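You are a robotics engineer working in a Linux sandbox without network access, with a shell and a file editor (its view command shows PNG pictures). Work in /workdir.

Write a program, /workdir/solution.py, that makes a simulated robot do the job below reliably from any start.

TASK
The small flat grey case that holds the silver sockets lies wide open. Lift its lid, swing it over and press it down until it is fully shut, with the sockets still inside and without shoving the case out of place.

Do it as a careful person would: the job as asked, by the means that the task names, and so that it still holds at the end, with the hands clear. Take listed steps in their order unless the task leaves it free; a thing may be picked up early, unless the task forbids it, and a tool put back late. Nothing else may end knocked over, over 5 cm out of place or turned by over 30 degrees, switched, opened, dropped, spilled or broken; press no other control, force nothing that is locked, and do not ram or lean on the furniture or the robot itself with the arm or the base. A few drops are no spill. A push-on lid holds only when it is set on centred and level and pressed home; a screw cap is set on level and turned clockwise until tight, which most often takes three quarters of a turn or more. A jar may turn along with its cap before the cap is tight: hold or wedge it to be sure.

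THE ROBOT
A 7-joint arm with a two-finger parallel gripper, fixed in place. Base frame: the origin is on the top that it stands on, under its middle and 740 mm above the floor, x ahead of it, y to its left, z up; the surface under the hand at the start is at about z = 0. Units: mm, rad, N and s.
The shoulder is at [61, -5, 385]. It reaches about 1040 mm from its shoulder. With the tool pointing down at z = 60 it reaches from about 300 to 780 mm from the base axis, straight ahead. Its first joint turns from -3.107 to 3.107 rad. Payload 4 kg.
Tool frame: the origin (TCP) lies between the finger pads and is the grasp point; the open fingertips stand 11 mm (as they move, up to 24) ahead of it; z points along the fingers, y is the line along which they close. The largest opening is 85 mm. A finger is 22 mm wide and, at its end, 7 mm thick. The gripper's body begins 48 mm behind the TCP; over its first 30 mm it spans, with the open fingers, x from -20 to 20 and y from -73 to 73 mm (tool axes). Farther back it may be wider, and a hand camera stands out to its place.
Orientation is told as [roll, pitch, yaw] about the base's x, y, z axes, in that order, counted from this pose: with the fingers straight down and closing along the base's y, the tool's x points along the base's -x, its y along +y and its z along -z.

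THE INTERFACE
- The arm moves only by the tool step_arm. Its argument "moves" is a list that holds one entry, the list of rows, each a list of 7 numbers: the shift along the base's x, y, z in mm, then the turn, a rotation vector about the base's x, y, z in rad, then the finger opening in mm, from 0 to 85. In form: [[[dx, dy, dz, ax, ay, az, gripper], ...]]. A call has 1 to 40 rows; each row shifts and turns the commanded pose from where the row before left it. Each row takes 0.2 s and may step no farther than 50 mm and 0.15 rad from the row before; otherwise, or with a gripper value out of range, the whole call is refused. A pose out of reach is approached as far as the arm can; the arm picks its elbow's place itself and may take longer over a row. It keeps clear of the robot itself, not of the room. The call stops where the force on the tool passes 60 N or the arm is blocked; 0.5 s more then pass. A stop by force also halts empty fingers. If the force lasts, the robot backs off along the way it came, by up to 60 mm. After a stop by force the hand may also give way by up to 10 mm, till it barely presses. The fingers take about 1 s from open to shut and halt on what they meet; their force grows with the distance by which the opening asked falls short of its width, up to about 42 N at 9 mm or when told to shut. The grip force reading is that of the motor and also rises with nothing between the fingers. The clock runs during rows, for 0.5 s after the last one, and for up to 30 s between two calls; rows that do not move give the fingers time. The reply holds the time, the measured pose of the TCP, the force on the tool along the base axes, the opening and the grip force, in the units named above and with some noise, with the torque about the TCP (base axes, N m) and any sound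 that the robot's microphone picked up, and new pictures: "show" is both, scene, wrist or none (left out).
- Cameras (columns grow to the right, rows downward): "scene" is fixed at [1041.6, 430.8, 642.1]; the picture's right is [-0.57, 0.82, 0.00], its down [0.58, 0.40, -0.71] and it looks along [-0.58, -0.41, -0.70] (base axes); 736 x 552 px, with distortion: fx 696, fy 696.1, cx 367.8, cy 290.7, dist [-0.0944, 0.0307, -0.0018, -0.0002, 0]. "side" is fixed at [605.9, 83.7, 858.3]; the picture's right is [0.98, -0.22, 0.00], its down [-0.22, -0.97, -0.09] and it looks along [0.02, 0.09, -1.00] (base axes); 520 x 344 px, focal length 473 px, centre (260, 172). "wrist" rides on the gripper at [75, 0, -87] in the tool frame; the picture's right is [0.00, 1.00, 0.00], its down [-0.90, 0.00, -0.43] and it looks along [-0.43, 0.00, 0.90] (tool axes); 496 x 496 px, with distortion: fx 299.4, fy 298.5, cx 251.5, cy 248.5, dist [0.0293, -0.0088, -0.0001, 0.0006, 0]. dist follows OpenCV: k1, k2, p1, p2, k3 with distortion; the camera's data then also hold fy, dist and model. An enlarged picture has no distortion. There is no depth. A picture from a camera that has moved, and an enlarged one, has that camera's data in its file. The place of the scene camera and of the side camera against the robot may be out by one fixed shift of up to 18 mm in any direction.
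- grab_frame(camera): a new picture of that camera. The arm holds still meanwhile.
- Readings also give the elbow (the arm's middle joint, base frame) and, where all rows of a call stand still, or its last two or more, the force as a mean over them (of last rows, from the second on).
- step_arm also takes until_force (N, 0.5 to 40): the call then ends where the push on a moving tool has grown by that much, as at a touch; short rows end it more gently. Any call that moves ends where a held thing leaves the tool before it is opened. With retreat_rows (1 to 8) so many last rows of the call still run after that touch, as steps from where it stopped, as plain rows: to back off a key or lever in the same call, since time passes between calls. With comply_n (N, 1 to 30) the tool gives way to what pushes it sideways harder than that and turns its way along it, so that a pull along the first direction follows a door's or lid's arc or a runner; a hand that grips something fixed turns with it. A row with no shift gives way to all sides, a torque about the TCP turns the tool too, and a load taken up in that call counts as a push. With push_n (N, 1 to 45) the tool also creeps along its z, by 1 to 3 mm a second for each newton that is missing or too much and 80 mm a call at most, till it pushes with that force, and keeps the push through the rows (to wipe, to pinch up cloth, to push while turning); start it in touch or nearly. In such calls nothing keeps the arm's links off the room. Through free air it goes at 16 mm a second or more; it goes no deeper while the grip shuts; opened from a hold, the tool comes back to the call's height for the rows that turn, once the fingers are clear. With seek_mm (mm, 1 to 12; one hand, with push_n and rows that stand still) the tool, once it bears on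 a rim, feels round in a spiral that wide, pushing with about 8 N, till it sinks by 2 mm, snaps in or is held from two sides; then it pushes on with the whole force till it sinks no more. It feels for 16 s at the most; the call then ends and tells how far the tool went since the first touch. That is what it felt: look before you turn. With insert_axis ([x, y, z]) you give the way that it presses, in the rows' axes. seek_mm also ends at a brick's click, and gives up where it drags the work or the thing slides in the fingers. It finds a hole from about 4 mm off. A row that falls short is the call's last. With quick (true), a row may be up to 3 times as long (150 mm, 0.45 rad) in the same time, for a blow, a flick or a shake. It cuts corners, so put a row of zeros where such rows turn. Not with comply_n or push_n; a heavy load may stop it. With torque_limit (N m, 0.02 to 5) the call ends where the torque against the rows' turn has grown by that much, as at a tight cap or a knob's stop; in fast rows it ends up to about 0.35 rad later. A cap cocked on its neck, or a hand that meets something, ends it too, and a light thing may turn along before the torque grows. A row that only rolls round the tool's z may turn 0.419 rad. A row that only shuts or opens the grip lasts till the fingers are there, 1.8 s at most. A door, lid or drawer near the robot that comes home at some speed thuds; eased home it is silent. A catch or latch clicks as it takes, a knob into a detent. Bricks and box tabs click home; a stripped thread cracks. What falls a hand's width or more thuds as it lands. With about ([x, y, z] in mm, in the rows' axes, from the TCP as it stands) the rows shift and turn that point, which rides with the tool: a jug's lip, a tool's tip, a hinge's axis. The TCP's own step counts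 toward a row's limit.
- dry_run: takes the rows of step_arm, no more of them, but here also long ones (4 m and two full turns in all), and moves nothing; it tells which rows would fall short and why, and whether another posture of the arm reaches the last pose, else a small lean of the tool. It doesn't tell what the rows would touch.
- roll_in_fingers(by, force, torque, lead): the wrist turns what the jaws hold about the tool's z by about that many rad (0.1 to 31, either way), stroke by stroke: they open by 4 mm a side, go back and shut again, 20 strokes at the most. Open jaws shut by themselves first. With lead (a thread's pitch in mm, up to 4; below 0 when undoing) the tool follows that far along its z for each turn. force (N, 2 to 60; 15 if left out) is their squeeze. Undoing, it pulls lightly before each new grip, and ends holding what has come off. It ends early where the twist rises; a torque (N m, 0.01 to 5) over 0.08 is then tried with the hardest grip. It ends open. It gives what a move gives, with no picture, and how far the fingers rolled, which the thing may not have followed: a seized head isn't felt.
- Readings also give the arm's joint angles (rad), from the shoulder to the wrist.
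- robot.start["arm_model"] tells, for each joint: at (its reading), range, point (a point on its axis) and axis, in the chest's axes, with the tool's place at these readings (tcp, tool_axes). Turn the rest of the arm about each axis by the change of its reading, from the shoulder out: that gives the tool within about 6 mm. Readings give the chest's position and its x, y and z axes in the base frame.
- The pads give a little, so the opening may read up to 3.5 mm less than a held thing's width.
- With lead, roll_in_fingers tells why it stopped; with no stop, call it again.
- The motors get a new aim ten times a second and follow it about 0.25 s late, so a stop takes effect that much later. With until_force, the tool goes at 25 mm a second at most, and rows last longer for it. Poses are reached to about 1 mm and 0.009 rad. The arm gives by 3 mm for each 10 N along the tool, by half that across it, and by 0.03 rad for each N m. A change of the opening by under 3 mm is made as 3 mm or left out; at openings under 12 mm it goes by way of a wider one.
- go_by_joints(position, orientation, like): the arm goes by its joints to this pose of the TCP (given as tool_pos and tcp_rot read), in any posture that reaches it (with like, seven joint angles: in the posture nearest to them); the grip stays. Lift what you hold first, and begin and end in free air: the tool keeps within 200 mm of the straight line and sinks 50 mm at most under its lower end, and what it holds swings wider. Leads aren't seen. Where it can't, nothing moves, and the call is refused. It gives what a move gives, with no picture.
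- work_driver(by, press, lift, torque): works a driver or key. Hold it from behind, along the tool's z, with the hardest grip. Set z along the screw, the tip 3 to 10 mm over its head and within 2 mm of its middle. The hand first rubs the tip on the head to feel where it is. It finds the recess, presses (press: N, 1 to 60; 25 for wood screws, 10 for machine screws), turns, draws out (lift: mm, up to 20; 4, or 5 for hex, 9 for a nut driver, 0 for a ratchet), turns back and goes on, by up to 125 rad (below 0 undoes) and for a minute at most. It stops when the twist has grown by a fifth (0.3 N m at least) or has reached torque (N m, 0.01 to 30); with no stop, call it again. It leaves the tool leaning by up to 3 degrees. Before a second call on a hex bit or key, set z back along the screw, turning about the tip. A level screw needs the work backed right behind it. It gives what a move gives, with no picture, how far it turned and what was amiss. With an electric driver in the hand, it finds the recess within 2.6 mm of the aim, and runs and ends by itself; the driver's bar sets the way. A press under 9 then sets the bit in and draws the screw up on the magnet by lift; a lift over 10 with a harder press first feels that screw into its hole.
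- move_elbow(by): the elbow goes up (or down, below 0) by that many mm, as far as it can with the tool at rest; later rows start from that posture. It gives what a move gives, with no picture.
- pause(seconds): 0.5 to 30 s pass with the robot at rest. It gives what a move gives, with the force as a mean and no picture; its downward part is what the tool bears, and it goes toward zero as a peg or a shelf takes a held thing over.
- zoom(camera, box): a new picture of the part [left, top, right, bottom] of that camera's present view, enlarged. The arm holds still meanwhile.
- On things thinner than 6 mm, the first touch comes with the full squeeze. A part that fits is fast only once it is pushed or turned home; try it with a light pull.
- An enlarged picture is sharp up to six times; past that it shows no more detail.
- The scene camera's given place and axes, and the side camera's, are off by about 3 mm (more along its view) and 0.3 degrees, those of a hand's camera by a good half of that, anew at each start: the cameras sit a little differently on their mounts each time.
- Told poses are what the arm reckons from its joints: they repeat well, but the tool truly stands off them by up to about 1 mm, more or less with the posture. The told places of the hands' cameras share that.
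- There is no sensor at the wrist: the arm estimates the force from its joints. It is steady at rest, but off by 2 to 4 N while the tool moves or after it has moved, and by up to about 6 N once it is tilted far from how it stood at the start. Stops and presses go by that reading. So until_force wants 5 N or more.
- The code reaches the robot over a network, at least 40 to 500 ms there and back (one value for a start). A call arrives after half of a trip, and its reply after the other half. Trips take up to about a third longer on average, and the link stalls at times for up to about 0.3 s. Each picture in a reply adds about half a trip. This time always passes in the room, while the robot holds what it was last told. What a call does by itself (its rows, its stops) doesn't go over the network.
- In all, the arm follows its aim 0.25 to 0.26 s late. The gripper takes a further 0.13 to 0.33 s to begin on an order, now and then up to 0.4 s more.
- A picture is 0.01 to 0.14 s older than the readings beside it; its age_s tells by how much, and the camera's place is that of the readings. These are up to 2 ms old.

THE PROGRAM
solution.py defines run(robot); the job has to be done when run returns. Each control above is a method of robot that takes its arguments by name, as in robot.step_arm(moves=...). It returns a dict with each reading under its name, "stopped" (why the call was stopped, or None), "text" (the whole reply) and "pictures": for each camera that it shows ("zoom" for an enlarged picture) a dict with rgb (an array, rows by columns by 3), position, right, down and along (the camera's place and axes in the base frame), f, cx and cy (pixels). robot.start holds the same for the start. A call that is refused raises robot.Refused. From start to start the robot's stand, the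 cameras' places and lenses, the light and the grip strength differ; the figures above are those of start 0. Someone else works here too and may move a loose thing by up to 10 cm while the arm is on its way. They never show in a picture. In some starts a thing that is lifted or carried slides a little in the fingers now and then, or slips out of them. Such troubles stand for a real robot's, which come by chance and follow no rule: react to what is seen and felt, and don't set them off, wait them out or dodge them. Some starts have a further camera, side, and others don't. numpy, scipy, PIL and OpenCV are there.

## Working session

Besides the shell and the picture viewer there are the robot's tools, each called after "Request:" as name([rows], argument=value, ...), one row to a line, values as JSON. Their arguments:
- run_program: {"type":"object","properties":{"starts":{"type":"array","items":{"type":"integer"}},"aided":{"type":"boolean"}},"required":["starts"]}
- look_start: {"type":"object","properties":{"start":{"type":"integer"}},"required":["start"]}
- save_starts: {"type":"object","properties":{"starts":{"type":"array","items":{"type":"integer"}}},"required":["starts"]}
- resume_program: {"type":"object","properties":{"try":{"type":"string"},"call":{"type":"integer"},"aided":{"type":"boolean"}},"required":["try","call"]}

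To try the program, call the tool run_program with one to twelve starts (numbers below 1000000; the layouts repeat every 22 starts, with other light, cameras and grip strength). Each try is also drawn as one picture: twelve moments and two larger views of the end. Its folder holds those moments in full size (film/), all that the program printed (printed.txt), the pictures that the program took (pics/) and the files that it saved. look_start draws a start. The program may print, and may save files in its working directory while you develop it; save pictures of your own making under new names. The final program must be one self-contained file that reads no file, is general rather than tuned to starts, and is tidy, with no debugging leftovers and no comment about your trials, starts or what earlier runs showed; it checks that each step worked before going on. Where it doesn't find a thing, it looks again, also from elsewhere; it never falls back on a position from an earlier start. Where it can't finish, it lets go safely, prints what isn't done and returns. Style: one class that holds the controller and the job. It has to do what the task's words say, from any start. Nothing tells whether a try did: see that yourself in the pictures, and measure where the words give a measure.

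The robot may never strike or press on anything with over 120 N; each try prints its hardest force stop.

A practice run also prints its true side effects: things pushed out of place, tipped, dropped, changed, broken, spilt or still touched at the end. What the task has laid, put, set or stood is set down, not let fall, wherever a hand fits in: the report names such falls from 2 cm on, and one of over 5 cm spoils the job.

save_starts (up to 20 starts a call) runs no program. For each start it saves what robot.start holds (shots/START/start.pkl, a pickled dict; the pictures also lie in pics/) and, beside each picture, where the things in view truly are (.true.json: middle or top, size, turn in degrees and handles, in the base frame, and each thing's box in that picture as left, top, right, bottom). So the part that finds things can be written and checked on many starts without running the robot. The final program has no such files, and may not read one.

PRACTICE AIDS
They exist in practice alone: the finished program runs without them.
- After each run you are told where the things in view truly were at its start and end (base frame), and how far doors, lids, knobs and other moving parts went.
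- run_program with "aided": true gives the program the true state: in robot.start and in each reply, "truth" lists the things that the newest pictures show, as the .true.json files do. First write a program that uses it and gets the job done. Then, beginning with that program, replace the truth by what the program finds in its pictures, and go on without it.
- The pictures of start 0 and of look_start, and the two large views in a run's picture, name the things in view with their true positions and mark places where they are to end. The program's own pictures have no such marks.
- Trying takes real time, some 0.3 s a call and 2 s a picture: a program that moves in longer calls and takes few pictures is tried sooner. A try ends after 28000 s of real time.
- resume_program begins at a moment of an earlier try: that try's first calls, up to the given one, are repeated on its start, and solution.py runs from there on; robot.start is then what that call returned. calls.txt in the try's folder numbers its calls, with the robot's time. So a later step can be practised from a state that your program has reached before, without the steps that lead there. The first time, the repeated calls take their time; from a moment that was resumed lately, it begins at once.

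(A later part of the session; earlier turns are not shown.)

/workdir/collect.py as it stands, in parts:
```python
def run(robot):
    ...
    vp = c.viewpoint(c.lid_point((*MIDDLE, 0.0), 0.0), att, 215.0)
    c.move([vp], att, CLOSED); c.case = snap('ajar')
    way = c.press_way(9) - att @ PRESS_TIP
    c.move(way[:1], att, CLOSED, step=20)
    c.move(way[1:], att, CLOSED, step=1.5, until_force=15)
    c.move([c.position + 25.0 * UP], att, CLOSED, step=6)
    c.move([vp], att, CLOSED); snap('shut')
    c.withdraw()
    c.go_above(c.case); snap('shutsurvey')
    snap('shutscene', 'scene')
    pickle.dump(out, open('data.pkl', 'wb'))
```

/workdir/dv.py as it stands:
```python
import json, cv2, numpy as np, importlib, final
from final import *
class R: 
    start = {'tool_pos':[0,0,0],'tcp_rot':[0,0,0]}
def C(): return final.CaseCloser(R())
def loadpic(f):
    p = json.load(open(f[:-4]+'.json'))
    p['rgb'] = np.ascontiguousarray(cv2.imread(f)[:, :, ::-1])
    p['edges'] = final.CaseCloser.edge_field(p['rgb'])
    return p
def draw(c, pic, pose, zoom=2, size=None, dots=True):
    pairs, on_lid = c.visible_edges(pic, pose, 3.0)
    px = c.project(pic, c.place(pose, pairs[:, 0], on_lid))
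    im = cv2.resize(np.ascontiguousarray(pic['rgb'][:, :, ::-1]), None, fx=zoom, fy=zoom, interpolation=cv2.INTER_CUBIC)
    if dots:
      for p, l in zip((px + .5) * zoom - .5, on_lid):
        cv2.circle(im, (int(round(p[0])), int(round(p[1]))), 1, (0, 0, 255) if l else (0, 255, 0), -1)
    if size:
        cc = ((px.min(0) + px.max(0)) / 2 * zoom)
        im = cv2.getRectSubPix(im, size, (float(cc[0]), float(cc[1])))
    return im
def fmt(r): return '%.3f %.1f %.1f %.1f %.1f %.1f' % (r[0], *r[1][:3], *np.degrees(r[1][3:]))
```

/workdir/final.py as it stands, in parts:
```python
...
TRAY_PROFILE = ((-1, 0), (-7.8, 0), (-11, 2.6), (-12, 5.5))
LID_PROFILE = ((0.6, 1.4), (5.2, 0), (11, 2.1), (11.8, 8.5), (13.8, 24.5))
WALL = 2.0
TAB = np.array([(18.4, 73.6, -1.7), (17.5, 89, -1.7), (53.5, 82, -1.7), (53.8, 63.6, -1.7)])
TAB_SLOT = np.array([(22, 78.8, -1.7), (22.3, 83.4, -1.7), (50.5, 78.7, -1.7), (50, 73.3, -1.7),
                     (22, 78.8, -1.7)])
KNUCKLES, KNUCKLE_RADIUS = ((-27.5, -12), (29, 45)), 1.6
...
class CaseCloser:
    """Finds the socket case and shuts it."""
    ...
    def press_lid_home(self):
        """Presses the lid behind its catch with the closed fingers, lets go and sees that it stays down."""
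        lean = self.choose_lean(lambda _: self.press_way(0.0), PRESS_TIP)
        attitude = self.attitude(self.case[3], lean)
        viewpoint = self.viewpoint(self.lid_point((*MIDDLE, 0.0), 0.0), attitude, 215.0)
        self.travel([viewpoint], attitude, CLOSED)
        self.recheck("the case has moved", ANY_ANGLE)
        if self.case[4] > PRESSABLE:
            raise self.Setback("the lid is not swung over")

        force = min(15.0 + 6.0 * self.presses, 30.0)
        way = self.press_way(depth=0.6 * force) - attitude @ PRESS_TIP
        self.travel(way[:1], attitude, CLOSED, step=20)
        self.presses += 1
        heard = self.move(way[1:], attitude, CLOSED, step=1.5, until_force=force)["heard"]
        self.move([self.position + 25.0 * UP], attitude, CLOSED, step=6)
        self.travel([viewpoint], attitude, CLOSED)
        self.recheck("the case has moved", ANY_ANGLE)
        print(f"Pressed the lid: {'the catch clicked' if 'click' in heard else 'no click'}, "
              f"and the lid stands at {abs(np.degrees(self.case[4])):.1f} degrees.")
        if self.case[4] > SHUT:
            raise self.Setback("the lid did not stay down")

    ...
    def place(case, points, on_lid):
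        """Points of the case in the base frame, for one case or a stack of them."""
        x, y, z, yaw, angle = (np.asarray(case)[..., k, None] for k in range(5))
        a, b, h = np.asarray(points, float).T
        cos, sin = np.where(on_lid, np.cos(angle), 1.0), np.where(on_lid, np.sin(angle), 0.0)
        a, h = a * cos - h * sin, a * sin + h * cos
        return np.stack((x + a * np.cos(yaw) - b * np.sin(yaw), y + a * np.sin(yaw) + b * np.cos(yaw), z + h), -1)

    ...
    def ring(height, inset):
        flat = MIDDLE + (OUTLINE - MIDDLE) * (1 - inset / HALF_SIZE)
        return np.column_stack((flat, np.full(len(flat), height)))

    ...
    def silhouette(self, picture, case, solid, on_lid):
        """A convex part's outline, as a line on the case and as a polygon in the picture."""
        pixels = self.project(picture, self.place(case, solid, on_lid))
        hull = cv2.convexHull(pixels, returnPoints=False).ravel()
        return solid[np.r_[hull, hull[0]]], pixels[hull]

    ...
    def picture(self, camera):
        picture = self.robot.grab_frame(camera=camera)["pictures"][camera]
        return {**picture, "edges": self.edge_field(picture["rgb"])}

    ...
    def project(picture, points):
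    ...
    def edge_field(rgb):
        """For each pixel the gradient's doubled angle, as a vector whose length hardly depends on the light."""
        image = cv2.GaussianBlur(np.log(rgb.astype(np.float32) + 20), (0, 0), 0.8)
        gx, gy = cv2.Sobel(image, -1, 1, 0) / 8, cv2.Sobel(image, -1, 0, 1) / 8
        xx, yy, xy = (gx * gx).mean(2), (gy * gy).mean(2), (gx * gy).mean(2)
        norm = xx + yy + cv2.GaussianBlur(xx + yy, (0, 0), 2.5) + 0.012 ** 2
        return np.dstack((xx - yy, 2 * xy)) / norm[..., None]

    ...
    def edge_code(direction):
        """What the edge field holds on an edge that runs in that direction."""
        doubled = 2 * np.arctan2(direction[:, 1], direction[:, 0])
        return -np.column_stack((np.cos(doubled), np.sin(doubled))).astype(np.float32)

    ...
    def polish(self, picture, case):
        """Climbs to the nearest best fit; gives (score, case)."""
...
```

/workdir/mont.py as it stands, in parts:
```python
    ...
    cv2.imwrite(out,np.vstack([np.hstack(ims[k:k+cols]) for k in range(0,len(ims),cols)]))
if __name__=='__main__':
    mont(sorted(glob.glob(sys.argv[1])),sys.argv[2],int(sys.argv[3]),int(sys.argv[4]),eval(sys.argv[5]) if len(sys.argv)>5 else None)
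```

Request:
run_program(starts=[17,19,22,23,24,25,26,27,28,29,30,31], aided=true)

```text
start 17: the program ran to its end; ended at 48 s after 25 calls; force stops 0; side effects: none; picture: runs/010_start17/film.png
truly, at the start (base frame, mm): socket case lid middle [666.0, 159.0, 12.0], turned to 165.0 degrees (shut 0.0, open 165.0); socket case catch middle [627.0, 150.0, 37.0], turned to -0.0 degrees (shut 0.0, open 25.0); 8 mm socket middle [733.0, 130.0, 11.0], turned -90.0 degrees; 11 mm socket middle [733.0, 154.0, 11.0], turned -90.0 degrees; 10 mm socket middle [764.0, 130.0, 11.0], turned 90.0 degrees; 13 mm socket middle [733.0, 178.0, 11.0], turned -90.0 degrees; 12 mm socket middle [764.0, 154.0, 11.0], turned 90.0 degrees; socket case middle [750.0, 170.0, 6.0], turned 90.0 degrees; 14 mm socket middle [764.0, 178.0, 12.0], turned 90.0 degrees
truly, at the end (base frame, mm): socket case lid middle [749.0, 159.0, 22.0], turned to -0.0 degrees (shut 0.0, open 165.0); 8 mm socket middle [735.0, 131.0, 11.0], turned -90.0 degrees; 11 mm socket middle [735.0, 155.0, 11.0], turned -90.0 degrees; 13 mm socket middle [735.0, 180.0, 12.0], turned -90.0 degrees; 10 mm socket middle [766.0, 130.0, 11.0], turned 90.0 degrees; socket case middle [752.0, 170.0, 6.0], turned 90.0 degrees; 12 mm socket middle [766.0, 155.0, 11.0], turned 90.0 degrees; 14 mm socket middle [766.0, 176.0, 12.0], turned 90.0 degrees; socket case catch middle [794.0, 150.0, 9.0], turned to -0.0 degrees (shut 0.0, open 25.0); 3 mm hex key middle [809.0, 267.0, 17.0], turned 16.0 degrees; 2.5 mm hex key middle [815.0, 267.0, 17.0], turned 16.0 degrees; 6 mm hex key middle [800.0, 278.0, 12.0], turned 16.0 degrees; 2.2 mm hex key middle [819.0, 267.0, 17.0], turned 16.0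 degrees; 2 mm hex key middle [822.0, 267.0, 17.0], turned 16.0 degrees; 5 mm hex key middle [809.0, 278.0, 12.0], turned 16.0 degrees; hex key holder middle [803.0, 280.0, 9.0], turned 16.0 degrees
truly, parts that move: socket case lid turns from 0 (shut) to 165 (open) degrees: 165 at the start, -0 to 165 on the way, -0 at the end; socket case catch turns from 0 (shut) to 25 (open) degrees: -0 at the start, -0 to -0 on the way, -0 at the end

start 19: the program ran to its end; ended at 46 s after 25 calls; force stops 0; side effects: none; picture: runs/010_start19/film.png
truly, at the start (base frame, mm): socket case lid middle [666.0, 159.0, 12.0], turned to 165.0 degrees (shut 0.0, open 165.0)
truly, at the end (base frame, mm): socket case lid middle [750.0, 159.0, 22.0], turned to -0.0 degrees (shut 0.0, open 165.0); 8 mm socket middle [735.0, 131.0, 11.0], turned -90.0 degrees; 11 mm socket middle [735.0, 155.0, 11.0], turned -90.0 degrees; 13 mm socket middle [735.0, 180.0, 12.0], turned -90.0 degrees; 10 mm socket middle [766.0, 131.0, 11.0], turned 90.0 degrees; socket case middle [752.0, 170.0, 6.0], turned 90.0 degrees; 12 mm socket middle [766.0, 155.0, 11.0], turned 90.0 degrees; 14 mm socket middle [766.0, 176.0, 12.0], turned 90.0 degrees; socket case catch middle [794.0, 150.0, 9.0], turned to -0.0 degrees (shut 0.0, open 25.0); 3 mm hex key middle [809.0, 267.0, 17.0], turned 16.0 degrees; 2.5 mm hex key middle [815.0, 267.0, 17.0], turned 16.0 degrees; 6 mm hex key middle [800.0, 278.0, 12.0], turned 16.0 degrees; 2.2 mm hex key middle [819.0, 267.0, 17.0], turned 16.0 degrees; 2 mm hex key middle [822.0, 267.0, 17.0], turned 16.0 degrees; 5 mm hex key middle [809.0, 278.0, 12.0], turned 16.0 degrees; hex key holder middle [803.0, 280.0, 9.0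], turned 16.0 degrees
truly, parts that move: socket case lid turns from 0 (shut) to 165 (open) degrees: 165 at the start, -0 to 165 on the way, -0 at the end; socket case catch turns from 0 (shut) to 25 (open) degrees: -0 at the start, -0 to -0 on the way, -0 at the end

start 22: the program ran to its end; ended at 44 s after 25 calls; force stops 0; side effects: none; picture: runs/010_start22/film.png
truly, at the start (base frame, mm): socket case lid middle [716.0, 159.0, 12.0], turned to 165.0 degrees (shut 0.0, open 165.0); multimeter dial middle [390.0, 286.0, 39.0], turned to -60.0 degrees (shut -60.0, open 60.0); multimeter middle [390.0, 300.0, 17.0], turned 0.0 degrees; 10 A cartridge fuse middle [480.0, 430.0, 5.0], turned 22.0 degrees; nine-volt battery middle [250.0, 300.0, 24.0], turned 14.0 degrees; 16 A cartridge fuse middle [470.0, 490.0, 5.0], turned -9.0 degrees; old nail middle [216.0, 409.0, 34.0], turned -5.0 degrees; nine-volt battery middle [200.0, 310.0, 24.0], turned -21.0 degrees; old nail middle [163.0, 433.0, 34.0], turned -5.0 degrees; socket case catch middle [677.0, 150.0, 37.0], turned to -0.0 degrees (shut 0.0, open 25.0); junction box cover middle [310.0, 620.0, 41.0], turned 9.0 degrees; junction box middle [310.0, 620.0, 20.0], turned 9.0 degrees; pine batten middle [100.0, 430.0, 15.0], turned -5.0 degrees
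truly, at the end (base frame, mm): socket case lid middle [800.0, 159.0, 22.0], turned to -0.0 degrees (shut 0.0, open 165.0); 8 mm socket middle [785.0, 131.0, 11.0], turned -90.0 degrees; 11 mm socket middle [785.0, 155.0, 11.0], turned -90.0 degrees; 13 mm socket middle [785.0, 181.0, 12.0], turned -90.0 degrees; 10 mm socket middle [816.0, 131.0, 11.0], turned 90.0 degrees; socket case middle [802.0, 170.0, 6.0], turned 90.0 degrees; 12 mm socket middle [816.0, 155.0, 11.0], turned 90.0 degrees; 14 mm socket middle [816.0, 176.0, 12.0], turned 90.0 degrees; socket case catch middle [844.0, 150.0, 9.0], turned to -0.0 degrees (shut 0.0, open 25.0); 3 mm hex key middle [859.0, 267.0, 17.0], turned 16.0 degrees; 2.5 mm hex key middle [865.0, 267.0, 17.0], turned 16.0 degrees; 6 mm hex key middle [850.0, 278.0, 12.0], turned 16.0 degrees; 2.2 mm hex key middle [869.0, 267.0, 17.0], turned 16.0 degrees; 2 mm hex key middle [872.0, 267.0, 17.0], turned 16.0 degrees; 5 mm hex key middle [859.0, 278.0, 12.0], turned 16.0 degrees; hex key holder middle [853.0, 280.0, 9.0], turned 16.0 degrees
truly, parts that move: socket case lid turns from 0 (shut) to 165 (open) degrees: 165 at the start, -0 to 165 on the way, -0 at the end; multimeter dial turns from -60 (shut) to 60 (open) degrees: -60 at the start, -60 to -60 on the way, -60 at the end; socket case catch turns from 0 (shut) to 25 (open) degrees: -0 at the start, -0 to -0 on the way, -0 at the end

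start 23: the program ran to its end; ended at 37 s after 25 calls; force stops 0; side effects: none; picture: runs/010_start23/film.png
truly, at the start (base frame, mm): socket case lid middle [616.0, 159.0, 12.0], turned to 165.0 degrees (shut 0.0, open 165.0); socket case catch middle [577.0, 150.0, 37.0], turned to -0.0 degrees (shut 0.0, open 25.0); 8 mm socket middle [683.0, 130.0, 11.0], turned -90.0 degrees; 11 mm socket middle [683.0, 154.0, 11.0], turned -90.0 degrees; 13 mm socket middle [683.0, 178.0, 11.0], turned -90.0 degrees; 10 mm socket middle [714.0, 130.0, 11.0], turned 90.0 degrees; socket case middle [700.0, 170.0, 6.0], turned 90.0 degrees; 12 mm socket middle [714.0, 154.0, 11.0], turned 90.0 degrees; 14 mm socket middle [714.0, 178.0, 12.0], turned 90.0 degrees; 3 mm hex key middle [759.0, 267.0, 17.0], turned 16.0 degrees; 2.5 mm hex key middle [765.0, 267.0, 17.0], turned 16.0 degrees; multimeter dial middle [290.0, 286.0, 39.0], turned to -60.0 degrees (shut -60.0, open 60.0); 6 mm hex key middle [750.0, 278.0, 12.0], turned 16.0 degrees; 2.2 mm hex key middle [769.0, 267.0, 17.0], turned 16.0 degrees; 2 mm hex key middle [772.0, 267.0, 17.0], turned 16.0 degrees; 5 mm hex key middle [759.0, 278.0, 12.0], turned 16.0 degrees
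truly, at the end (base frame, mm): socket case lid middle [699.0, 159.0, 22.0], turned to -0.0 degrees (shut 0.0, open 165.0); 8 mm socket middle [685.0, 131.0, 11.0], turned -90.0 degrees; 11 mm socket middle [685.0, 155.0, 11.0], turned -90.0 degrees; 13 mm socket middle [685.0, 180.0, 12.0], turned -90.0 degrees; 10 mm socket middle [716.0, 131.0, 11.0], turned 90.0 degrees; socket case middle [702.0, 170.0, 6.0], turned 90.0 degrees; 12 mm socket middle [716.0, 155.0, 11.0], turned 90.0 degrees; 14 mm socket middle [716.0, 176.0, 12.0], turned 90.0 degrees; socket case catch middle [744.0, 150.0, 9.0], turned to -0.0 degrees (shut 0.0, open 25.0); 3 mm hex key middle [759.0, 267.0, 17.0], turned 16.0 degrees; 2.5 mm hex key middle [765.0, 267.0, 17.0], turned 16.0 degrees; 6 mm hex key middle [750.0, 278.0, 12.0], turned 16.0 degrees; 2.2 mm hex key middle [769.0, 267.0, 17.0], turned 16.0 degrees; 2 mm hex key middle [772.0, 267.0, 17.0], turned 16.0 degrees; 5 mm hex key middle [759.0, 278.0, 12.0], turned 16.0 degrees; hex key holder middle [753.0, 280.0, 9.0], turned 16.0 degrees
truly, parts that move: socket case lid turns from 0 (shut) to 165 (open) degrees: 165 at the start, -0 to 165 on the way, -0 at the end; socket case catch turns from 0 (shut) to 25 (open) degrees: -0 at the start, -0 to -0 on the way, -0 at the end; multimeter dial turns from -60 (shut) to 60 (open) degrees: -60 at the start, -60 to -60 on the way, -60 at the end

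start 24: the program ran to its end; ended at 37 s after 25 calls; force stops 0; side effects: none; picture: runs/010_start24/film.png
truly, at the start (base frame, mm): socket case lid middle [666.0, 159.0, 12.0], turned to 165.0 degrees (shut 0.0, open 165.0); socket case catch middle [627.0, 150.0, 37.0], turned to -0.0 degrees (shut 0.0, open 25.0); 8 mm socket middle [733.0, 130.0, 11.0], turned -90.0 degrees; 11 mm socket middle [733.0, 154.0, 11.0], turned -90.0 degrees; 13 mm socket middle [733.0, 178.0, 11.0], turned -90.0 degrees; 10 mm socket middle [764.0, 130.0, 11.0], turned 90.0 degrees; socket case middle [750.0, 170.0, 6.0], turned 90.0 degrees; 12 mm socket middle [764.0, 154.0, 11.0], turned 90.0 degrees; 14 mm socket middle [764.0, 178.0, 12.0], turned 90.0 degrees; multimeter dial middle [340.0, 286.0, 39.0], turned to -60.0 degrees (shut -60.0, open 60.0); multimeter middle [340.0, 300.0, 17.0], turned 0.0 degrees; 3 mm hex key middle [809.0, 267.0, 17.0], turned 16.0 degrees; 6 mm hex key middle [800.0, 278.0, 12.0], turned 16.0 degrees; 2.5 mm hex key middle [815.0, 267.0, 17.0], turned 16.0 degrees; 2.2 mm hex key middle [819.0, 267.0, 17.0], turned 16.0 degrees; 5 mm hex key middle [809.0, 278.0, 12.0], turned 16.0 degrees
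truly, at the end (base frame, mm): socket case lid middle [749.0, 159.0, 22.0], turned to -0.0 degrees (shut 0.0, open 165.0); 8 mm socket middle [734.0, 131.0, 11.0], turned -90.0 degrees; 11 mm socket middle [734.0, 155.0, 11.0], turned -90.0 degrees; 13 mm socket middle [734.0, 180.0, 12.0], turned -90.0 degrees; 10 mm socket middle [765.0, 131.0, 11.0], turned 90.0 degrees; socket case middle [751.0, 170.0, 6.0], turned 90.0 degrees; 12 mm socket middle [765.0, 155.0, 11.0], turned 90.0 degrees; 14 mm socket middle [765.0, 176.0, 12.0], turned 90.0 degrees; socket case catch middle [793.0, 150.0, 9.0], turned to -0.0 degrees (shut 0.0, open 25.0); 3 mm hex key middle [809.0, 267.0, 17.0], turned 16.0 degrees; 2.5 mm hex key middle [815.0, 267.0, 17.0], turned 16.0 degrees; 6 mm hex key middle [800.0, 278.0, 12.0], turned 16.0 degrees; 2.2 mm hex key middle [819.0, 267.0, 17.0], turned 16.0 degrees; 2 mm hex key middle [822.0, 267.0, 17.0], turned 16.0 degrees; 5 mm hex key middle [809.0, 278.0, 12.0], turned 16.0 degrees; hex key holder middle [803.0, 280.0, 9.0], turned 16.0 degrees
truly, parts that move: socket case lid turns from 0 (shut) to 165 (open) degrees: 165 at the start, -0 to 165 on the way, -0 at the end; socket case catch turns from 0 (shut) to 25 (open) degrees: -0 at the start, -0 to -0 on the way, -0 at the end; multimeter dial turns from -60 (shut) to 60 (open) degrees: -60 at the start, -60 to -60 on the way, -60 at the end

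start 25: the program ran to its end; ended at 50 s after 25 calls; force stops 0; side effects: none; picture: runs/010_start25/film.png
truly, at the start (base frame, mm): socket case lid middle [716.0, 159.0, 12.0], turned to 165.0 degrees (shut 0.0, open 165.0); socket case catch middle [677.0, 150.0, 37.0], turned to -0.0 degrees (shut 0.0, open 25.0); 8 mm socket middle [783.0, 130.0, 11.0], turned -90.0 degrees; 11 mm socket middle [783.0, 154.0, 11.0], turned -90.0 degrees; 10 mm socket middle [814.0, 130.0, 11.0], turned 90.0 degrees; 13 mm socket middle [783.0, 178.0, 11.0], turned -90.0 degrees; multimeter dial middle [390.0, 286.0, 39.0], turned to -60.0 degrees (shut -60.0, open 60.0); socket case middle [800.0, 170.0, 6.0], turned 90.0 degrees; 12 mm socket middle [814.0, 154.0, 11.0], turned 90.0 degrees
truly, at the end (base frame, mm): socket case lid middle [799.0, 159.0, 22.0], turned to -0.0 degrees (shut 0.0, open 165.0); 8 mm socket middle [784.0, 130.0, 11.0], turned -90.0 degrees; 11 mm socket middle [784.0, 154.0, 11.0], turned -90.0 degrees; 13 mm socket middle [785.0, 180.0, 12.0], turned -90.0 degrees; 10 mm socket middle [815.0, 130.0, 11.0], turned 90.0 degrees; socket case middle [801.0, 170.0, 6.0], turned 90.0 degrees; 12 mm socket middle [815.0, 154.0, 11.0], turned 90.0 degrees; 14 mm socket middle [816.0, 176.0, 12.0], turned 90.0 degrees; socket case catch middle [843.0, 149.0, 9.0], turned to -0.0 degrees (shut 0.0, open 25.0); 3 mm hex key middle [859.0, 267.0, 17.0], turned 16.0 degrees; 2.5 mm hex key middle [865.0, 267.0, 17.0], turned 16.0 degrees; 6 mm hex key middle [850.0, 278.0, 12.0], turned 16.0 degrees; 2.2 mm hex key middle [869.0, 267.0, 17.0], turned 16.0 degrees; 2 mm hex key middle [872.0, 267.0, 17.0], turned 16.0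 degrees; 5 mm hex key middle [859.0, 278.0, 12.0], turned 16.0 degrees; hex key holder middle [853.0, 280.0, 9.0], turned 16.0 degrees
truly, parts that move: socket case lid turns from 0 (shut) to 165 (open) degrees: 165 at the start, -0 to 165 on the way, -0 at the end; socket case catch turns from 0 (shut) to 25 (open) degrees: -0 at the start, -0 to -0 on the way, -0 at the end; multimeter dial turns from -60 (shut) to 60 (open) degrees: -60 at the start, -60 to -60 on the way, -60 at the end

start 26: the program ran to its end; ended at 47 s after 25 calls; force stops 0; side effects: none; picture: runs/010_start26/film.png
truly, at the start (base frame, mm): socket case lid middle [616.0, 159.0, 12.0], turned to 165.0 degrees (shut 0.0, open 165.0); socket case catch middle [577.0, 150.0, 37.0], turned to -0.0 degrees (shut 0.0, open 25.0); 8 mm socket middle [683.0, 130.0, 11.0], turned -90.0 degrees; 11 mm socket middle [683.0, 154.0, 11.0], turned -90.0 degrees; 10 mm socket middle [714.0, 130.0, 11.0], turned 90.0 degrees
truly, at the end (base frame, mm): socket case lid middle [700.0, 159.0, 22.0], turned to -0.0 degrees (shut 0.0, open 165.0); 8 mm socket middle [686.0, 131.0, 11.0], turned -90.0 degrees; 11 mm socket middle [686.0, 155.0, 11.0], turned -90.0 degrees; 13 mm socket middle [686.0, 180.0, 12.0], turned -90.0 degrees; 10 mm socket middle [717.0, 131.0, 11.0], turned 90.0 degrees; socket case middle [702.0, 170.0, 6.0], turned 90.0 degrees; 12 mm socket middle [717.0, 155.0, 11.0], turned 90.0 degrees; 14 mm socket middle [717.0, 177.0, 12.0], turned 90.0 degrees; socket case catch middle [744.0, 150.0, 9.0], turned to -0.0 degrees (shut 0.0, open 25.0); 3 mm hex key middle [759.0, 267.0, 17.0], turned 16.0 degrees; 2.5 mm hex key middle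 [765.0, 267.0, 17.0], turned 16.0 degrees; 6 mm hex key middle [750.0, 278.0, 12.0], turned 16.0 degrees; 2.2 mm hex key middle [769.0, 267.0, 17.0], turned 16.0 degrees; 2 mm hex key middle [772.0, 267.0, 17.0], turned 16.0 degrees; 5 mm hex key middle [759.0, 278.0, 12.0], turned 16.0 degrees; hex key holder middle [753.0, 280.0, 9.0], turned 16.0 degrees
truly, parts that move: socket case lid turns from 0 (shut) to 165 (open) degrees: 165 at the start, -0 to 165 on the way, -0 at the end; socket case catch turns from 0 (shut) to 25 (open) degrees: -0 at the start, -0 to -0 on the way, -0 at the end

start 27: the program ran to its end; ended at 38 s after 25 calls; force stops 0; side effects: none; picture: runs/010_start27/film.png
truly, at the start (base frame, mm): socket case lid middle [666.0, 159.0, 12.0], turned to 165.0 degrees (shut 0.0, open 165.0); multimeter dial middle [340.0, 286.0, 39.0], turned to -60.0 degrees (shut -60.0, open 60.0); multimeter middle [340.0, 300.0, 17.0], turned 0.0 degrees; nine-volt battery middle [200.0, 300.0, 24.0], turned 14.0 degrees; old nail middle [166.0, 409.0, 34.0], turned -5.0 degrees; nine-volt battery middle [150.0, 310.0, 24.0], turned -21.0 degrees; 10 A cartridge fuse middle [430.0, 430.0, 5.0], turned 22.0 degrees; 16 A cartridge fuse middle [420.0, 490.0, 5.0], turned -9.0 degrees; old nail middle [113.0, 433.0, 34.0], turned -5.0 degrees; junction box cover middle [260.0, 620.0, 41.0], turned 9.0 degrees; pine batten middle [50.0, 430.0, 15.0], turned -5.0 degrees; junction box middle [260.0, 620.0, 20.0], turned 9.0 degrees; cross-head screw middle [0.0, 434.0, 29.0], turned -5.0 degrees; socket case catch middle [627.0, 150.0, 37.0], turned to -0.0 degrees (shut 0.0, open 25.0); mending plate middle [-30.0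, 437.0, 31.0], turned -5.0 degrees; cross-head screw middle [-60.0, 440.0, 29.0], turned -5.0 degrees
truly, at the end (base frame, mm): socket case lid middle [749.0, 159.0, 22.0], turned to -0.0 degrees (shut 0.0, open 165.0); 8 mm socket middle [735.0, 131.0, 11.0], turned -90.0 degrees; 11 mm socket middle [735.0, 155.0, 11.0], turned -90.0 degrees; 13 mm socket middle [735.0, 180.0, 12.0], turned -90.0 degrees; 10 mm socket middle [766.0, 131.0, 11.0], turned 90.0 degrees; socket case middle [752.0, 170.0, 6.0], turned 90.0 degrees; 12 mm socket middle [766.0, 155.0, 11.0], turned 90.0 degrees; 14 mm socket middle [766.0, 176.0, 12.0], turned 90.0 degrees; socket case catch middle [794.0, 150.0, 9.0], turned to -0.0 degrees (shut 0.0, open 25.0); 3 mm hex key middle [809.0, 267.0, 17.0], turned 16.0 degrees; 2.5 mm hex key middle [815.0, 267.0, 17.0], turned 16.0 degrees; 6 mm hex key middle [800.0, 278.0, 12.0], turned 16.0 degrees; 2.2 mm hex key middle [819.0, 267.0, 17.0], turned 16.0 degrees; 2 mm hex key middle [822.0, 267.0, 17.0], turned 16.0 degrees; 5 mm hex key middle [809.0, 278.0, 12.0], turned 16.0 degrees; hex key holder middle [803.0, 280.0, 9.0], turned 16.0 degrees
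truly, parts that move: socket case lid turns from 0 (shut) to 165 (open) degrees: 165 at the start, -0 to 165 on the way, -0 at the end; multimeter dial turns from -60 (shut) to 60 (open) degrees: -60 at the start, -60 to -60 on the way, -60 at the end; socket case catch turns from 0 (shut) to 25 (open) degrees: -0 at the start, -0 to -0 on the way, -0 at the end

start 28: the program ran to its end; ended at 44 s after 25 calls; force stops 0; side effects: none; picture: runs/010_start28/film.png
truly, at the start (base frame, mm): socket case lid middle [716.0, 159.0, 12.0], turned to 165.0 degrees (shut 0.0, open 165.0)
truly, at the end (base frame, mm): socket case lid middle [799.0, 159.0, 22.0], turned to -0.0 degrees (shut 0.0, open 165.0); 8 mm socket middle [785.0, 130.0, 11.0], turned -90.0 degrees; 11 mm socket middle [785.0, 154.0, 11.0], turned -90.0 degrees; 13 mm socket middle [785.0, 180.0, 12.0], turned -90.0 degrees; 10 mm socket middle [816.0, 130.0, 11.0], turned 90.0 degrees; socket case middle [802.0, 170.0, 6.0], turned 90.0 degrees; 12 mm socket middle [816.0, 154.0, 11.0], turned 90.0 degrees; 14 mm socket middle [816.0, 176.0, 12.0], turned 90.0 degrees; socket case catch middle [843.0, 150.0, 9.0], turned to -0.0 degrees (shut 0.0, open 25.0); 3 mm hex key middle [859.0, 267.0, 17.0], turned 16.0 degrees; 2.5 mm hex key middle [865.0, 267.0, 17.0], turned 16.0 degrees; 6 mm hex key middle [850.0, 278.0, 12.0], turned 16.0 degrees; 2.2 mm hex key middle [869.0, 267.0, 17.0], turned 16.0 degrees; 2 mm hex key middle [872.0, 267.0, 17.0], turned 16.0 degrees; 5 mm hex key middle [859.0, 278.0, 12.0], turned 16.0 degrees; hex key holder middle [853.0, 280.0, 9.0], turned 16.0 degrees
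truly, parts that move: socket case lid turns from 0 (shut) to 165 (open) degrees: 165 at the start, -0 to 165 on the way, -0 at the end; socket case catch turns from 0 (shut) to 25 (open) degrees: -0 at the start, -0 to -0 on the way, -0 at the end; multimeter dial turns from -60 (shut) to 60 (open) degrees: -60 at the start, -60 to -60 on the way, -60 at the end

start 29: the program ran to its end; ended at 39 s after 25 calls; force stops 0; side effects: none; picture: runs/010_start29/film.png
truly, at the start (base frame, mm): socket case lid middle [616.0, 159.0, 12.0], turned to 165.0 degrees (shut 0.0, open 165.0); multimeter dial middle [290.0, 286.0, 39.0], turned to -60.0 degrees (shut -60.0, open 60.0); 10 A cartridge fuse middle [380.0, 430.0, 5.0], turned 22.0 degrees; multimeter middle [290.0, 300.0, 17.0], turned 0.0 degrees; 16 A cartridge fuse middle [370.0, 490.0, 5.0], turned -9.0 degrees; socket case catch middle [577.0, 150.0, 37.0], turned to -0.0 degrees (shut 0.0, open 25.0); 13 mm socket middle [683.0, 178.0, 11.0], turned -90.0 degrees; nine-volt battery middle [150.0, 300.0, 24.0], turned 14.0 degrees; 6 mm hex key middle [750.0, 278.0, 12.0], turned 16.0 degrees; 11 mm socket middle [683.0, 154.0, 11.0], turned -90.0 degrees; 3 mm hex key middle [759.0, 267.0, 17.0], turned 16.0 degrees; 5 mm hex key middle [759.0, 278.0, 12.0], turned 16.0 degrees; 14 mm socket middle [714.0, 178.0, 12.0], turned 90.0 degrees; 2.5 mm hex key middle [765.0, 267.0, 17.0], turned 16.0 degrees; hex key holder middle [753.0, 280.0, 9.0], turned 16.0 degrees; slotted screw middle [252.0, 627.0, 41.0], turned 9.0 degrees
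truly, at the end (base frame, mm): socket case lid middle [699.0, 159.0, 22.0], turned to -0.0 degrees (shut 0.0, open 165.0); 8 mm socket middle [684.0, 131.0, 11.0], turned -90.0 degrees; 11 mm socket middle [684.0, 155.0, 11.0], turned -90.0 degrees; 13 mm socket middle [684.0, 180.0, 12.0], turned -90.0 degrees; 10 mm socket middle [715.0, 130.0, 11.0], turned 90.0 degrees; socket case middle [701.0, 170.0, 6.0], turned 90.0 degrees; 12 mm socket middle [715.0, 154.0, 11.0], turned 90.0 degrees; 14 mm socket middle [715.0, 176.0, 12.0], turned 90.0 degrees; socket case catch middle [743.0, 150.0, 9.0], turned to -0.0 degrees (shut 0.0, open 25.0); 3 mm hex key middle [759.0, 267.0, 17.0], turned 16.0 degrees; 2.5 mm hex key middle [765.0, 267.0, 17.0], turned 16.0 degrees; 6 mm hex key middle [750.0, 278.0, 12.0], turned 16.0 degrees; 2.2 mm hex key middle [769.0, 267.0, 17.0], turned 16.0 degrees; 2 mm hex key middle [772.0, 267.0, 17.0], turned 16.0 degrees; 5 mm hex key middle [759.0, 278.0, 12.0], turned 16.0 degrees; hex key holder middle [753.0, 280.0, 9.0], turned 16.0 degrees
truly, parts that move: socket case lid turns from 0 (shut) to 165 (open) degrees: 165 at the start, -0 to 165 on the way, -0 at the end; multimeter dial turns from -60 (shut) to 60 (open) degrees: -60 at the start, -60 to -60 on the way, -60 at the end; socket case catch turns from 0 (shut) to 25 (open) degrees: -0 at the start, -0 to -0 on the way, -0 at the end

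start 30: the program ran to its end; ended at 38 s after 25 calls; force stops 0; side effects: none; picture: runs/010_start30/film.png
truly, at the start (base frame, mm): socket case lid middle [666.0, 159.0, 12.0], turned to 165.0 degrees (shut 0.0, open 165.0); socket case catch middle [627.0, 150.0, 37.0], turned to -0.0 degrees (shut 0.0, open 25.0); multimeter dial middle [340.0, 286.0, 39.0], turned to -60.0 degrees (shut -60.0, open 60.0); multimeter middle [340.0, 300.0, 17.0], turned 0.0 degrees; 8 mm socket middle [733.0, 130.0, 11.0], turned -90.0 degrees; 11 mm socket middle [733.0, 154.0, 11.0], turned -90.0 degrees; 13 mm socket middle [733.0, 178.0, 11.0], turned -90.0 degrees; nine-volt battery middle [200.0, 300.0, 24.0], turned 14.0 degrees; socket case middle [750.0, 170.0, 6.0], turned 90.0 degrees; 10 mm socket middle [764.0, 130.0, 11.0], turned 90.0 degrees; 12 mm socket middle [764.0, 154.0, 11.0], turned 90.0 degrees; 14 mm socket middle [764.0, 178.0, 12.0], turned 90.0 degrees
truly, at the end (base frame, mm): socket case lid middle [749.0, 159.0, 22.0], turned to -0.0 degrees (shut 0.0, open 165.0); 8 mm socket middle [735.0, 131.0, 11.0], turned -90.0 degrees; 11 mm socket middle [735.0, 155.0, 11.0], turned -90.0 degrees; 13 mm socket middle [735.0, 180.0, 12.0], turned -90.0 degrees; 10 mm socket middle [766.0, 130.0, 11.0], turned 90.0 degrees; socket case middle [752.0, 170.0, 6.0], turned 90.0 degrees; 12 mm socket middle [766.0, 155.0, 11.0], turned 90.0 degrees; 14 mm socket middle [766.0, 176.0, 12.0], turned 90.0 degrees; socket case catch middle [794.0, 150.0, 9.0], turned to -0.0 degrees (shut 0.0, open 25.0); 3 mm hex key middle [809.0, 267.0, 17.0], turned 16.0 degrees; 2.5 mm hex key middle [815.0, 267.0, 17.0], turned 16.0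 degrees; 6 mm hex key middle [800.0, 278.0, 12.0], turned 16.0 degrees; 2.2 mm hex key middle [819.0, 267.0, 17.0], turned 16.0 degrees; 2 mm hex key middle [822.0, 267.0, 17.0], turned 16.0 degrees; 5 mm hex key middle [809.0, 278.0, 12.0], turned 16.0 degrees; hex key holder middle [803.0, 280.0, 9.0], turned 16.0 degrees
truly, parts that move: socket case lid turns from 0 (shut) to 165 (open) degrees: 165 at the start, -0 to 165 on the way, -0 at the end; socket case catch turns from 0 (shut) to 25 (open) degrees: -0 at the start, -0 to -0 on the way, -0 at the end; multimeter dial turns from -60 (shut) to 60 (open) degrees: -60 at the start, -60 to -60 on the way, -60 at the end

start 31: the program ran to its end; ended at 47 s after 25 calls; force stops 0; side effects: none; picture: runs/010_start31/film.png
truly, at the start (base frame, mm): socket case lid middle [716.0, 159.0, 12.0], turned to 165.0 degrees (shut 0.0, open 165.0); socket case catch middle [677.0, 150.0, 37.0], turned to -0.0 degrees (shut 0.0, open 25.0)
truly, at the end (base frame, mm): socket case lid middle [800.0, 159.0, 22.0], turned to -0.0 degrees (shut 0.0, open 165.0); 8 mm socket middle [785.0, 131.0, 11.0], turned -90.0 degrees; 11 mm socket middle [785.0, 155.0, 11.0], turned -90.0 degrees; 13 mm socket middle [785.0, 181.0, 12.0], turned -90.0 degrees; 10 mm socket middle [816.0, 131.0, 11.0], turned 90.0 degrees; socket case middle [802.0, 171.0, 6.0], turned 90.0 degrees; 12 mm socket middle [816.0, 155.0, 11.0], turned 90.0 degrees; 14 mm socket middle [816.0, 177.0, 12.0], turned 90.0 degrees; socket case catch middle [844.0, 151.0, 9.0], turned to -0.0 degrees (shut 0.0, open 25.0); 3 mm hex key middle [859.0, 267.0, 17.0], turned 16.0 degrees; 2.5 mm hex key middle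 [865.0, 267.0, 17.0], turned 16.0 degrees; 6 mm hex key middle [850.0, 278.0, 12.0], turned 16.0 degrees; 2.2 mm hex key middle [869.0, 267.0, 17.0], turned 16.0 degrees; 2 mm hex key middle [872.0, 267.0, 17.0], turned 16.0 degrees; 5 mm hex key middle [859.0, 278.0, 12.0], turned 16.0 degrees; hex key holder middle [853.0, 280.0, 9.0], turned 16.0 degrees
truly, parts that move: socket case lid turns from 0 (shut) to 165 (open) degrees: 165 at the start, -0 to 165 on the way, -0 at the end; socket case catch turns from 0 (shut) to 25 (open) degrees: -0 at the start, -0 to -0 on the way, -0 at the end
```

```bash
cd /workdir && cat >> dv.py <<'EOF'
import pickle, glob
def load(pat='runs/01*_start*/data.pkl'):
    out=[]
    for f in sorted(glob.glob(pat)):
        for tag,p,T in pickle.load(open(f,'rb')):
            out.append((f.split('/')[1][9:],tag,p,T))
    return out
def grid(ims,cols):
    ims=list(ims)
    while len(ims)%cols: ims.append(ims[0]*0)
    return np.vstack([np.hstack(ims[k:k+cols]) for k in range(0,len(ims),cols)])
EOF
nproc; python3 - <<'EOF'
from dv import *
c=C(); D=load()
ims=[draw(c,p,T,1.6,(400,400),True) for s,t,p,T in D if t=='close']
cv2.imwrite('o/a.png',grid(ims,4))
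EOF
```

```text
2
```

View /workdir/o/a.png

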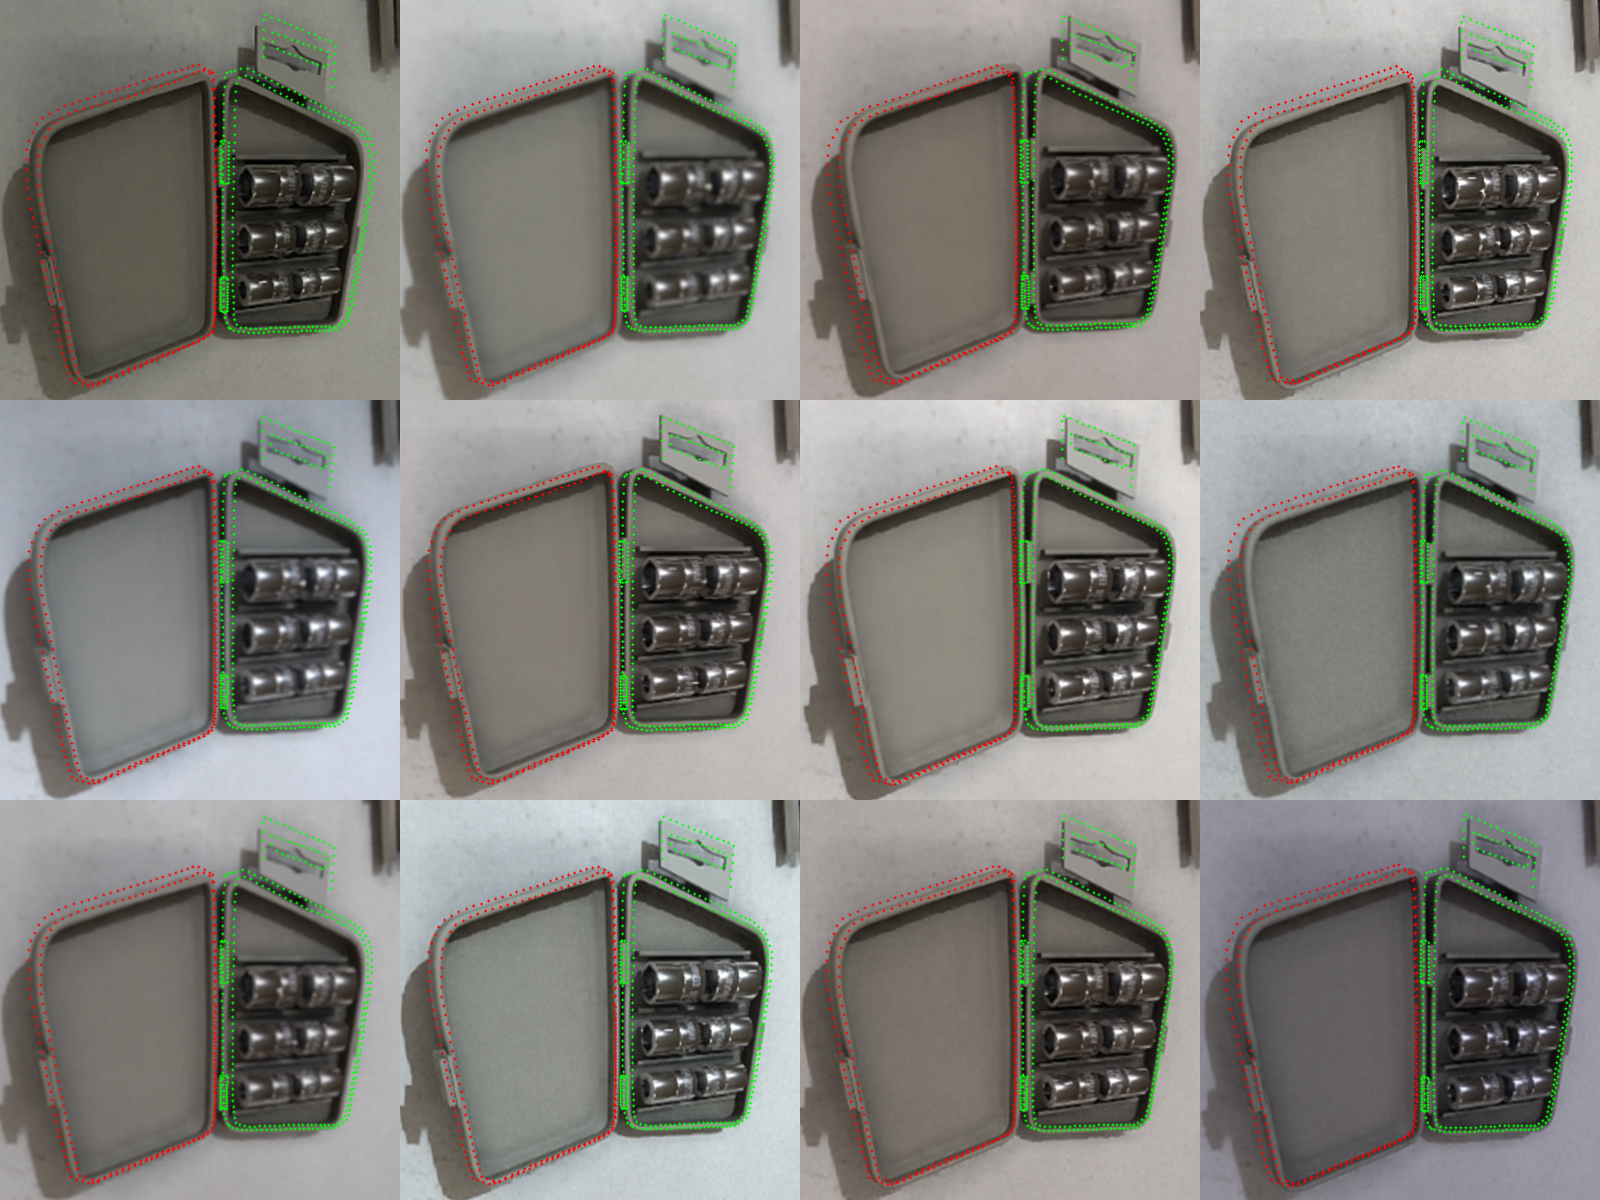

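```bash
cd /workdir && cat > ex1.py <<'EOF'
from dv import *
import final, sys
from final import *
class New(final.CaseCloser):
    W_SIGNED=1.0; W_DOUBLE=0.0; W_PLAIN=0.0; EPS=0.012; SIG=0.8; WIDE=2.5
    @classmethod
    def field(cls, rgb):
        image = cv2.GaussianBlur(np.log(rgb.astype(np.float32) + 20).mean(2), (0, 0), cls.SIG)
        gx, gy = cv2.Sobel(image, -1, 1, 0) / 8, cv2.Sobel(image, -1, 0, 1) / 8
        e = gx*gx+gy*gy
        norm = e + cv2.GaussianBlur(e, (0, 0), cls.WIDE) + cls.EPS ** 2
        r = np.sqrt(e/norm/norm)
        return np.dstack((gx*r, gy*r, (gx*gx-gy*gy)/norm, 2*gx*gy/norm)), (e/(e+0.02**2)).astype(np.float32)
    def edges3(self, picture, case, spacing):
        eye = np.asarray(picture["position"]) - case[:3]
        eye_angle = np.arctan2(eye[2], eye[:2] @ (np.cos(case[3]), np.sin(case[3])))
        lines, covers = [(TAB, False, 0), (TAB_SLOT, False, 0)], {}
        for on_lid, profile in ((False, TRAY_PROFILE), (True, LID_PROFILE)):
            shell = np.vstack([self.ring(*level) for level in profile])
            outline, covers[on_lid] = self.silhouette(picture, case, shell, on_lid)
            lines.append((outline, on_lid, 1))
            if eye_angle < case[4]:
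                rim = self.ring(profile[0][0], WALL)
                lines.append((self.silhouette(picture, case, rim, on_lid)[0], on_lid, 2))
        lid_in_front = bool(eye_angle > case[4] / 2)
        parts = []
        for line, on_lid, kind in lines:
            dashes = self.dashes(line, spacing)
            if on_lid != lid_in_front:
                pixels = self.project(picture, self.place(case, dashes[:, 0], on_lid))
                dashes = dashes[[cv2.pointPolygonTest(covers[lid_in_front], tuple(p), False) < 0 for p in pixels]]
            parts.append((dashes, on_lid, kind))
        circle = KNUCKLE_RADIUS * np.exp(2j * np.pi * np.arange(12) / 12)
        for ends in KNUCKLES:
            barrel = np.array([(c.real, end, c.imag) for c in circle for end in ends])
            parts.append((self.dashes(self.silhouette(picture, case, barrel, False)[0], spacing / 2), False, 3))
        return (np.concatenate([d for d, _, _ in parts]), np.concatenate([np.full(len(d), l) for d, l, _ in parts]),
                np.concatenate([np.full(len(d), k) for d, _, k in parts]))
    def terms(self, picture, cases, spacing=4.0):
        typical = cases.mean(0)
        dashes, on_lid, kind = self.edges3(picture, typical, spacing)
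        first, second = (self.project(picture, self.place(typical, dashes[:, end], on_lid)) for end in (0, 1))
        pixels = self.project(picture, self.place(cases, dashes[:, 0], on_lid))
        found = cv2.remap(picture["f4"], pixels, None, cv2.INTER_LINEAR)
        d = second-first; d /= np.linalg.norm(d,axis=1)[:,None]+1e-9
        signed = found[...,0]*d[:,1]-found[...,1]*d[:,0]
        double = (found[...,2:]*self.edge_code(d)).sum(2)
        return signed, double, dashes, on_lid, kind, first
    def scores(self, picture, cases, spacing=4.0):
        signed, double, dashes, on_lid, kind, _ = self.terms(picture, cases, spacing)
        pol = np.array(self.POL)[kind]
        return np.where(pol==0, double, (self.W_SIGNED*signed*pol + self.W_DOUBLE*double)).mean(1)
    POL=(0,1,1,-1)
def prep(p, cls=New):
    p['f4'], p['busy'] = cls.field(p['rgb']); p['edges']=final.CaseCloser.edge_field(p['rgb'])
if __name__=='__main__':
    c=New(R()); D=load()
    ims=[]
    for tag in ['survey','close','hover','ready','mid','ajar','shut','shutsurvey']:
        s,t,p,T=[d for d in D if d[1]==tag and d[0]=='24'][0]
        prep(p); old=C(); _,Tf=old.polish(p,T)
        signed,double,dashes,on_lid,kind,px=c.terms(p,Tf[None],2.5)
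        z=3 if 'survey' in tag else 1.5
        im=cv2.resize(np.ascontiguousarray(p['rgb'][:,:,::-1]),None,fx=z,fy=z,interpolation=cv2.INTER_CUBIC)
        for q,v in zip((px+.5)*z-.5,signed[0]):
            cv2.circle(im,(int(round(q[0])),int(round(q[1]))),2 if abs(v)>.25 else 1,(0,255,0) if v>0.15 else (0,0,255) if v<-0.15 else (255,255,0),-1)
        cc=(px.min(0)+px.max(0))/2*z
        ims.append(cv2.getRectSubPix(im,(400,440),(float(cc[0]),float(cc[1]))))
    cv2.imwrite('o/a.png',grid(ims,4))
EOF
python3 ex1.py
```

```text
(no output)
```

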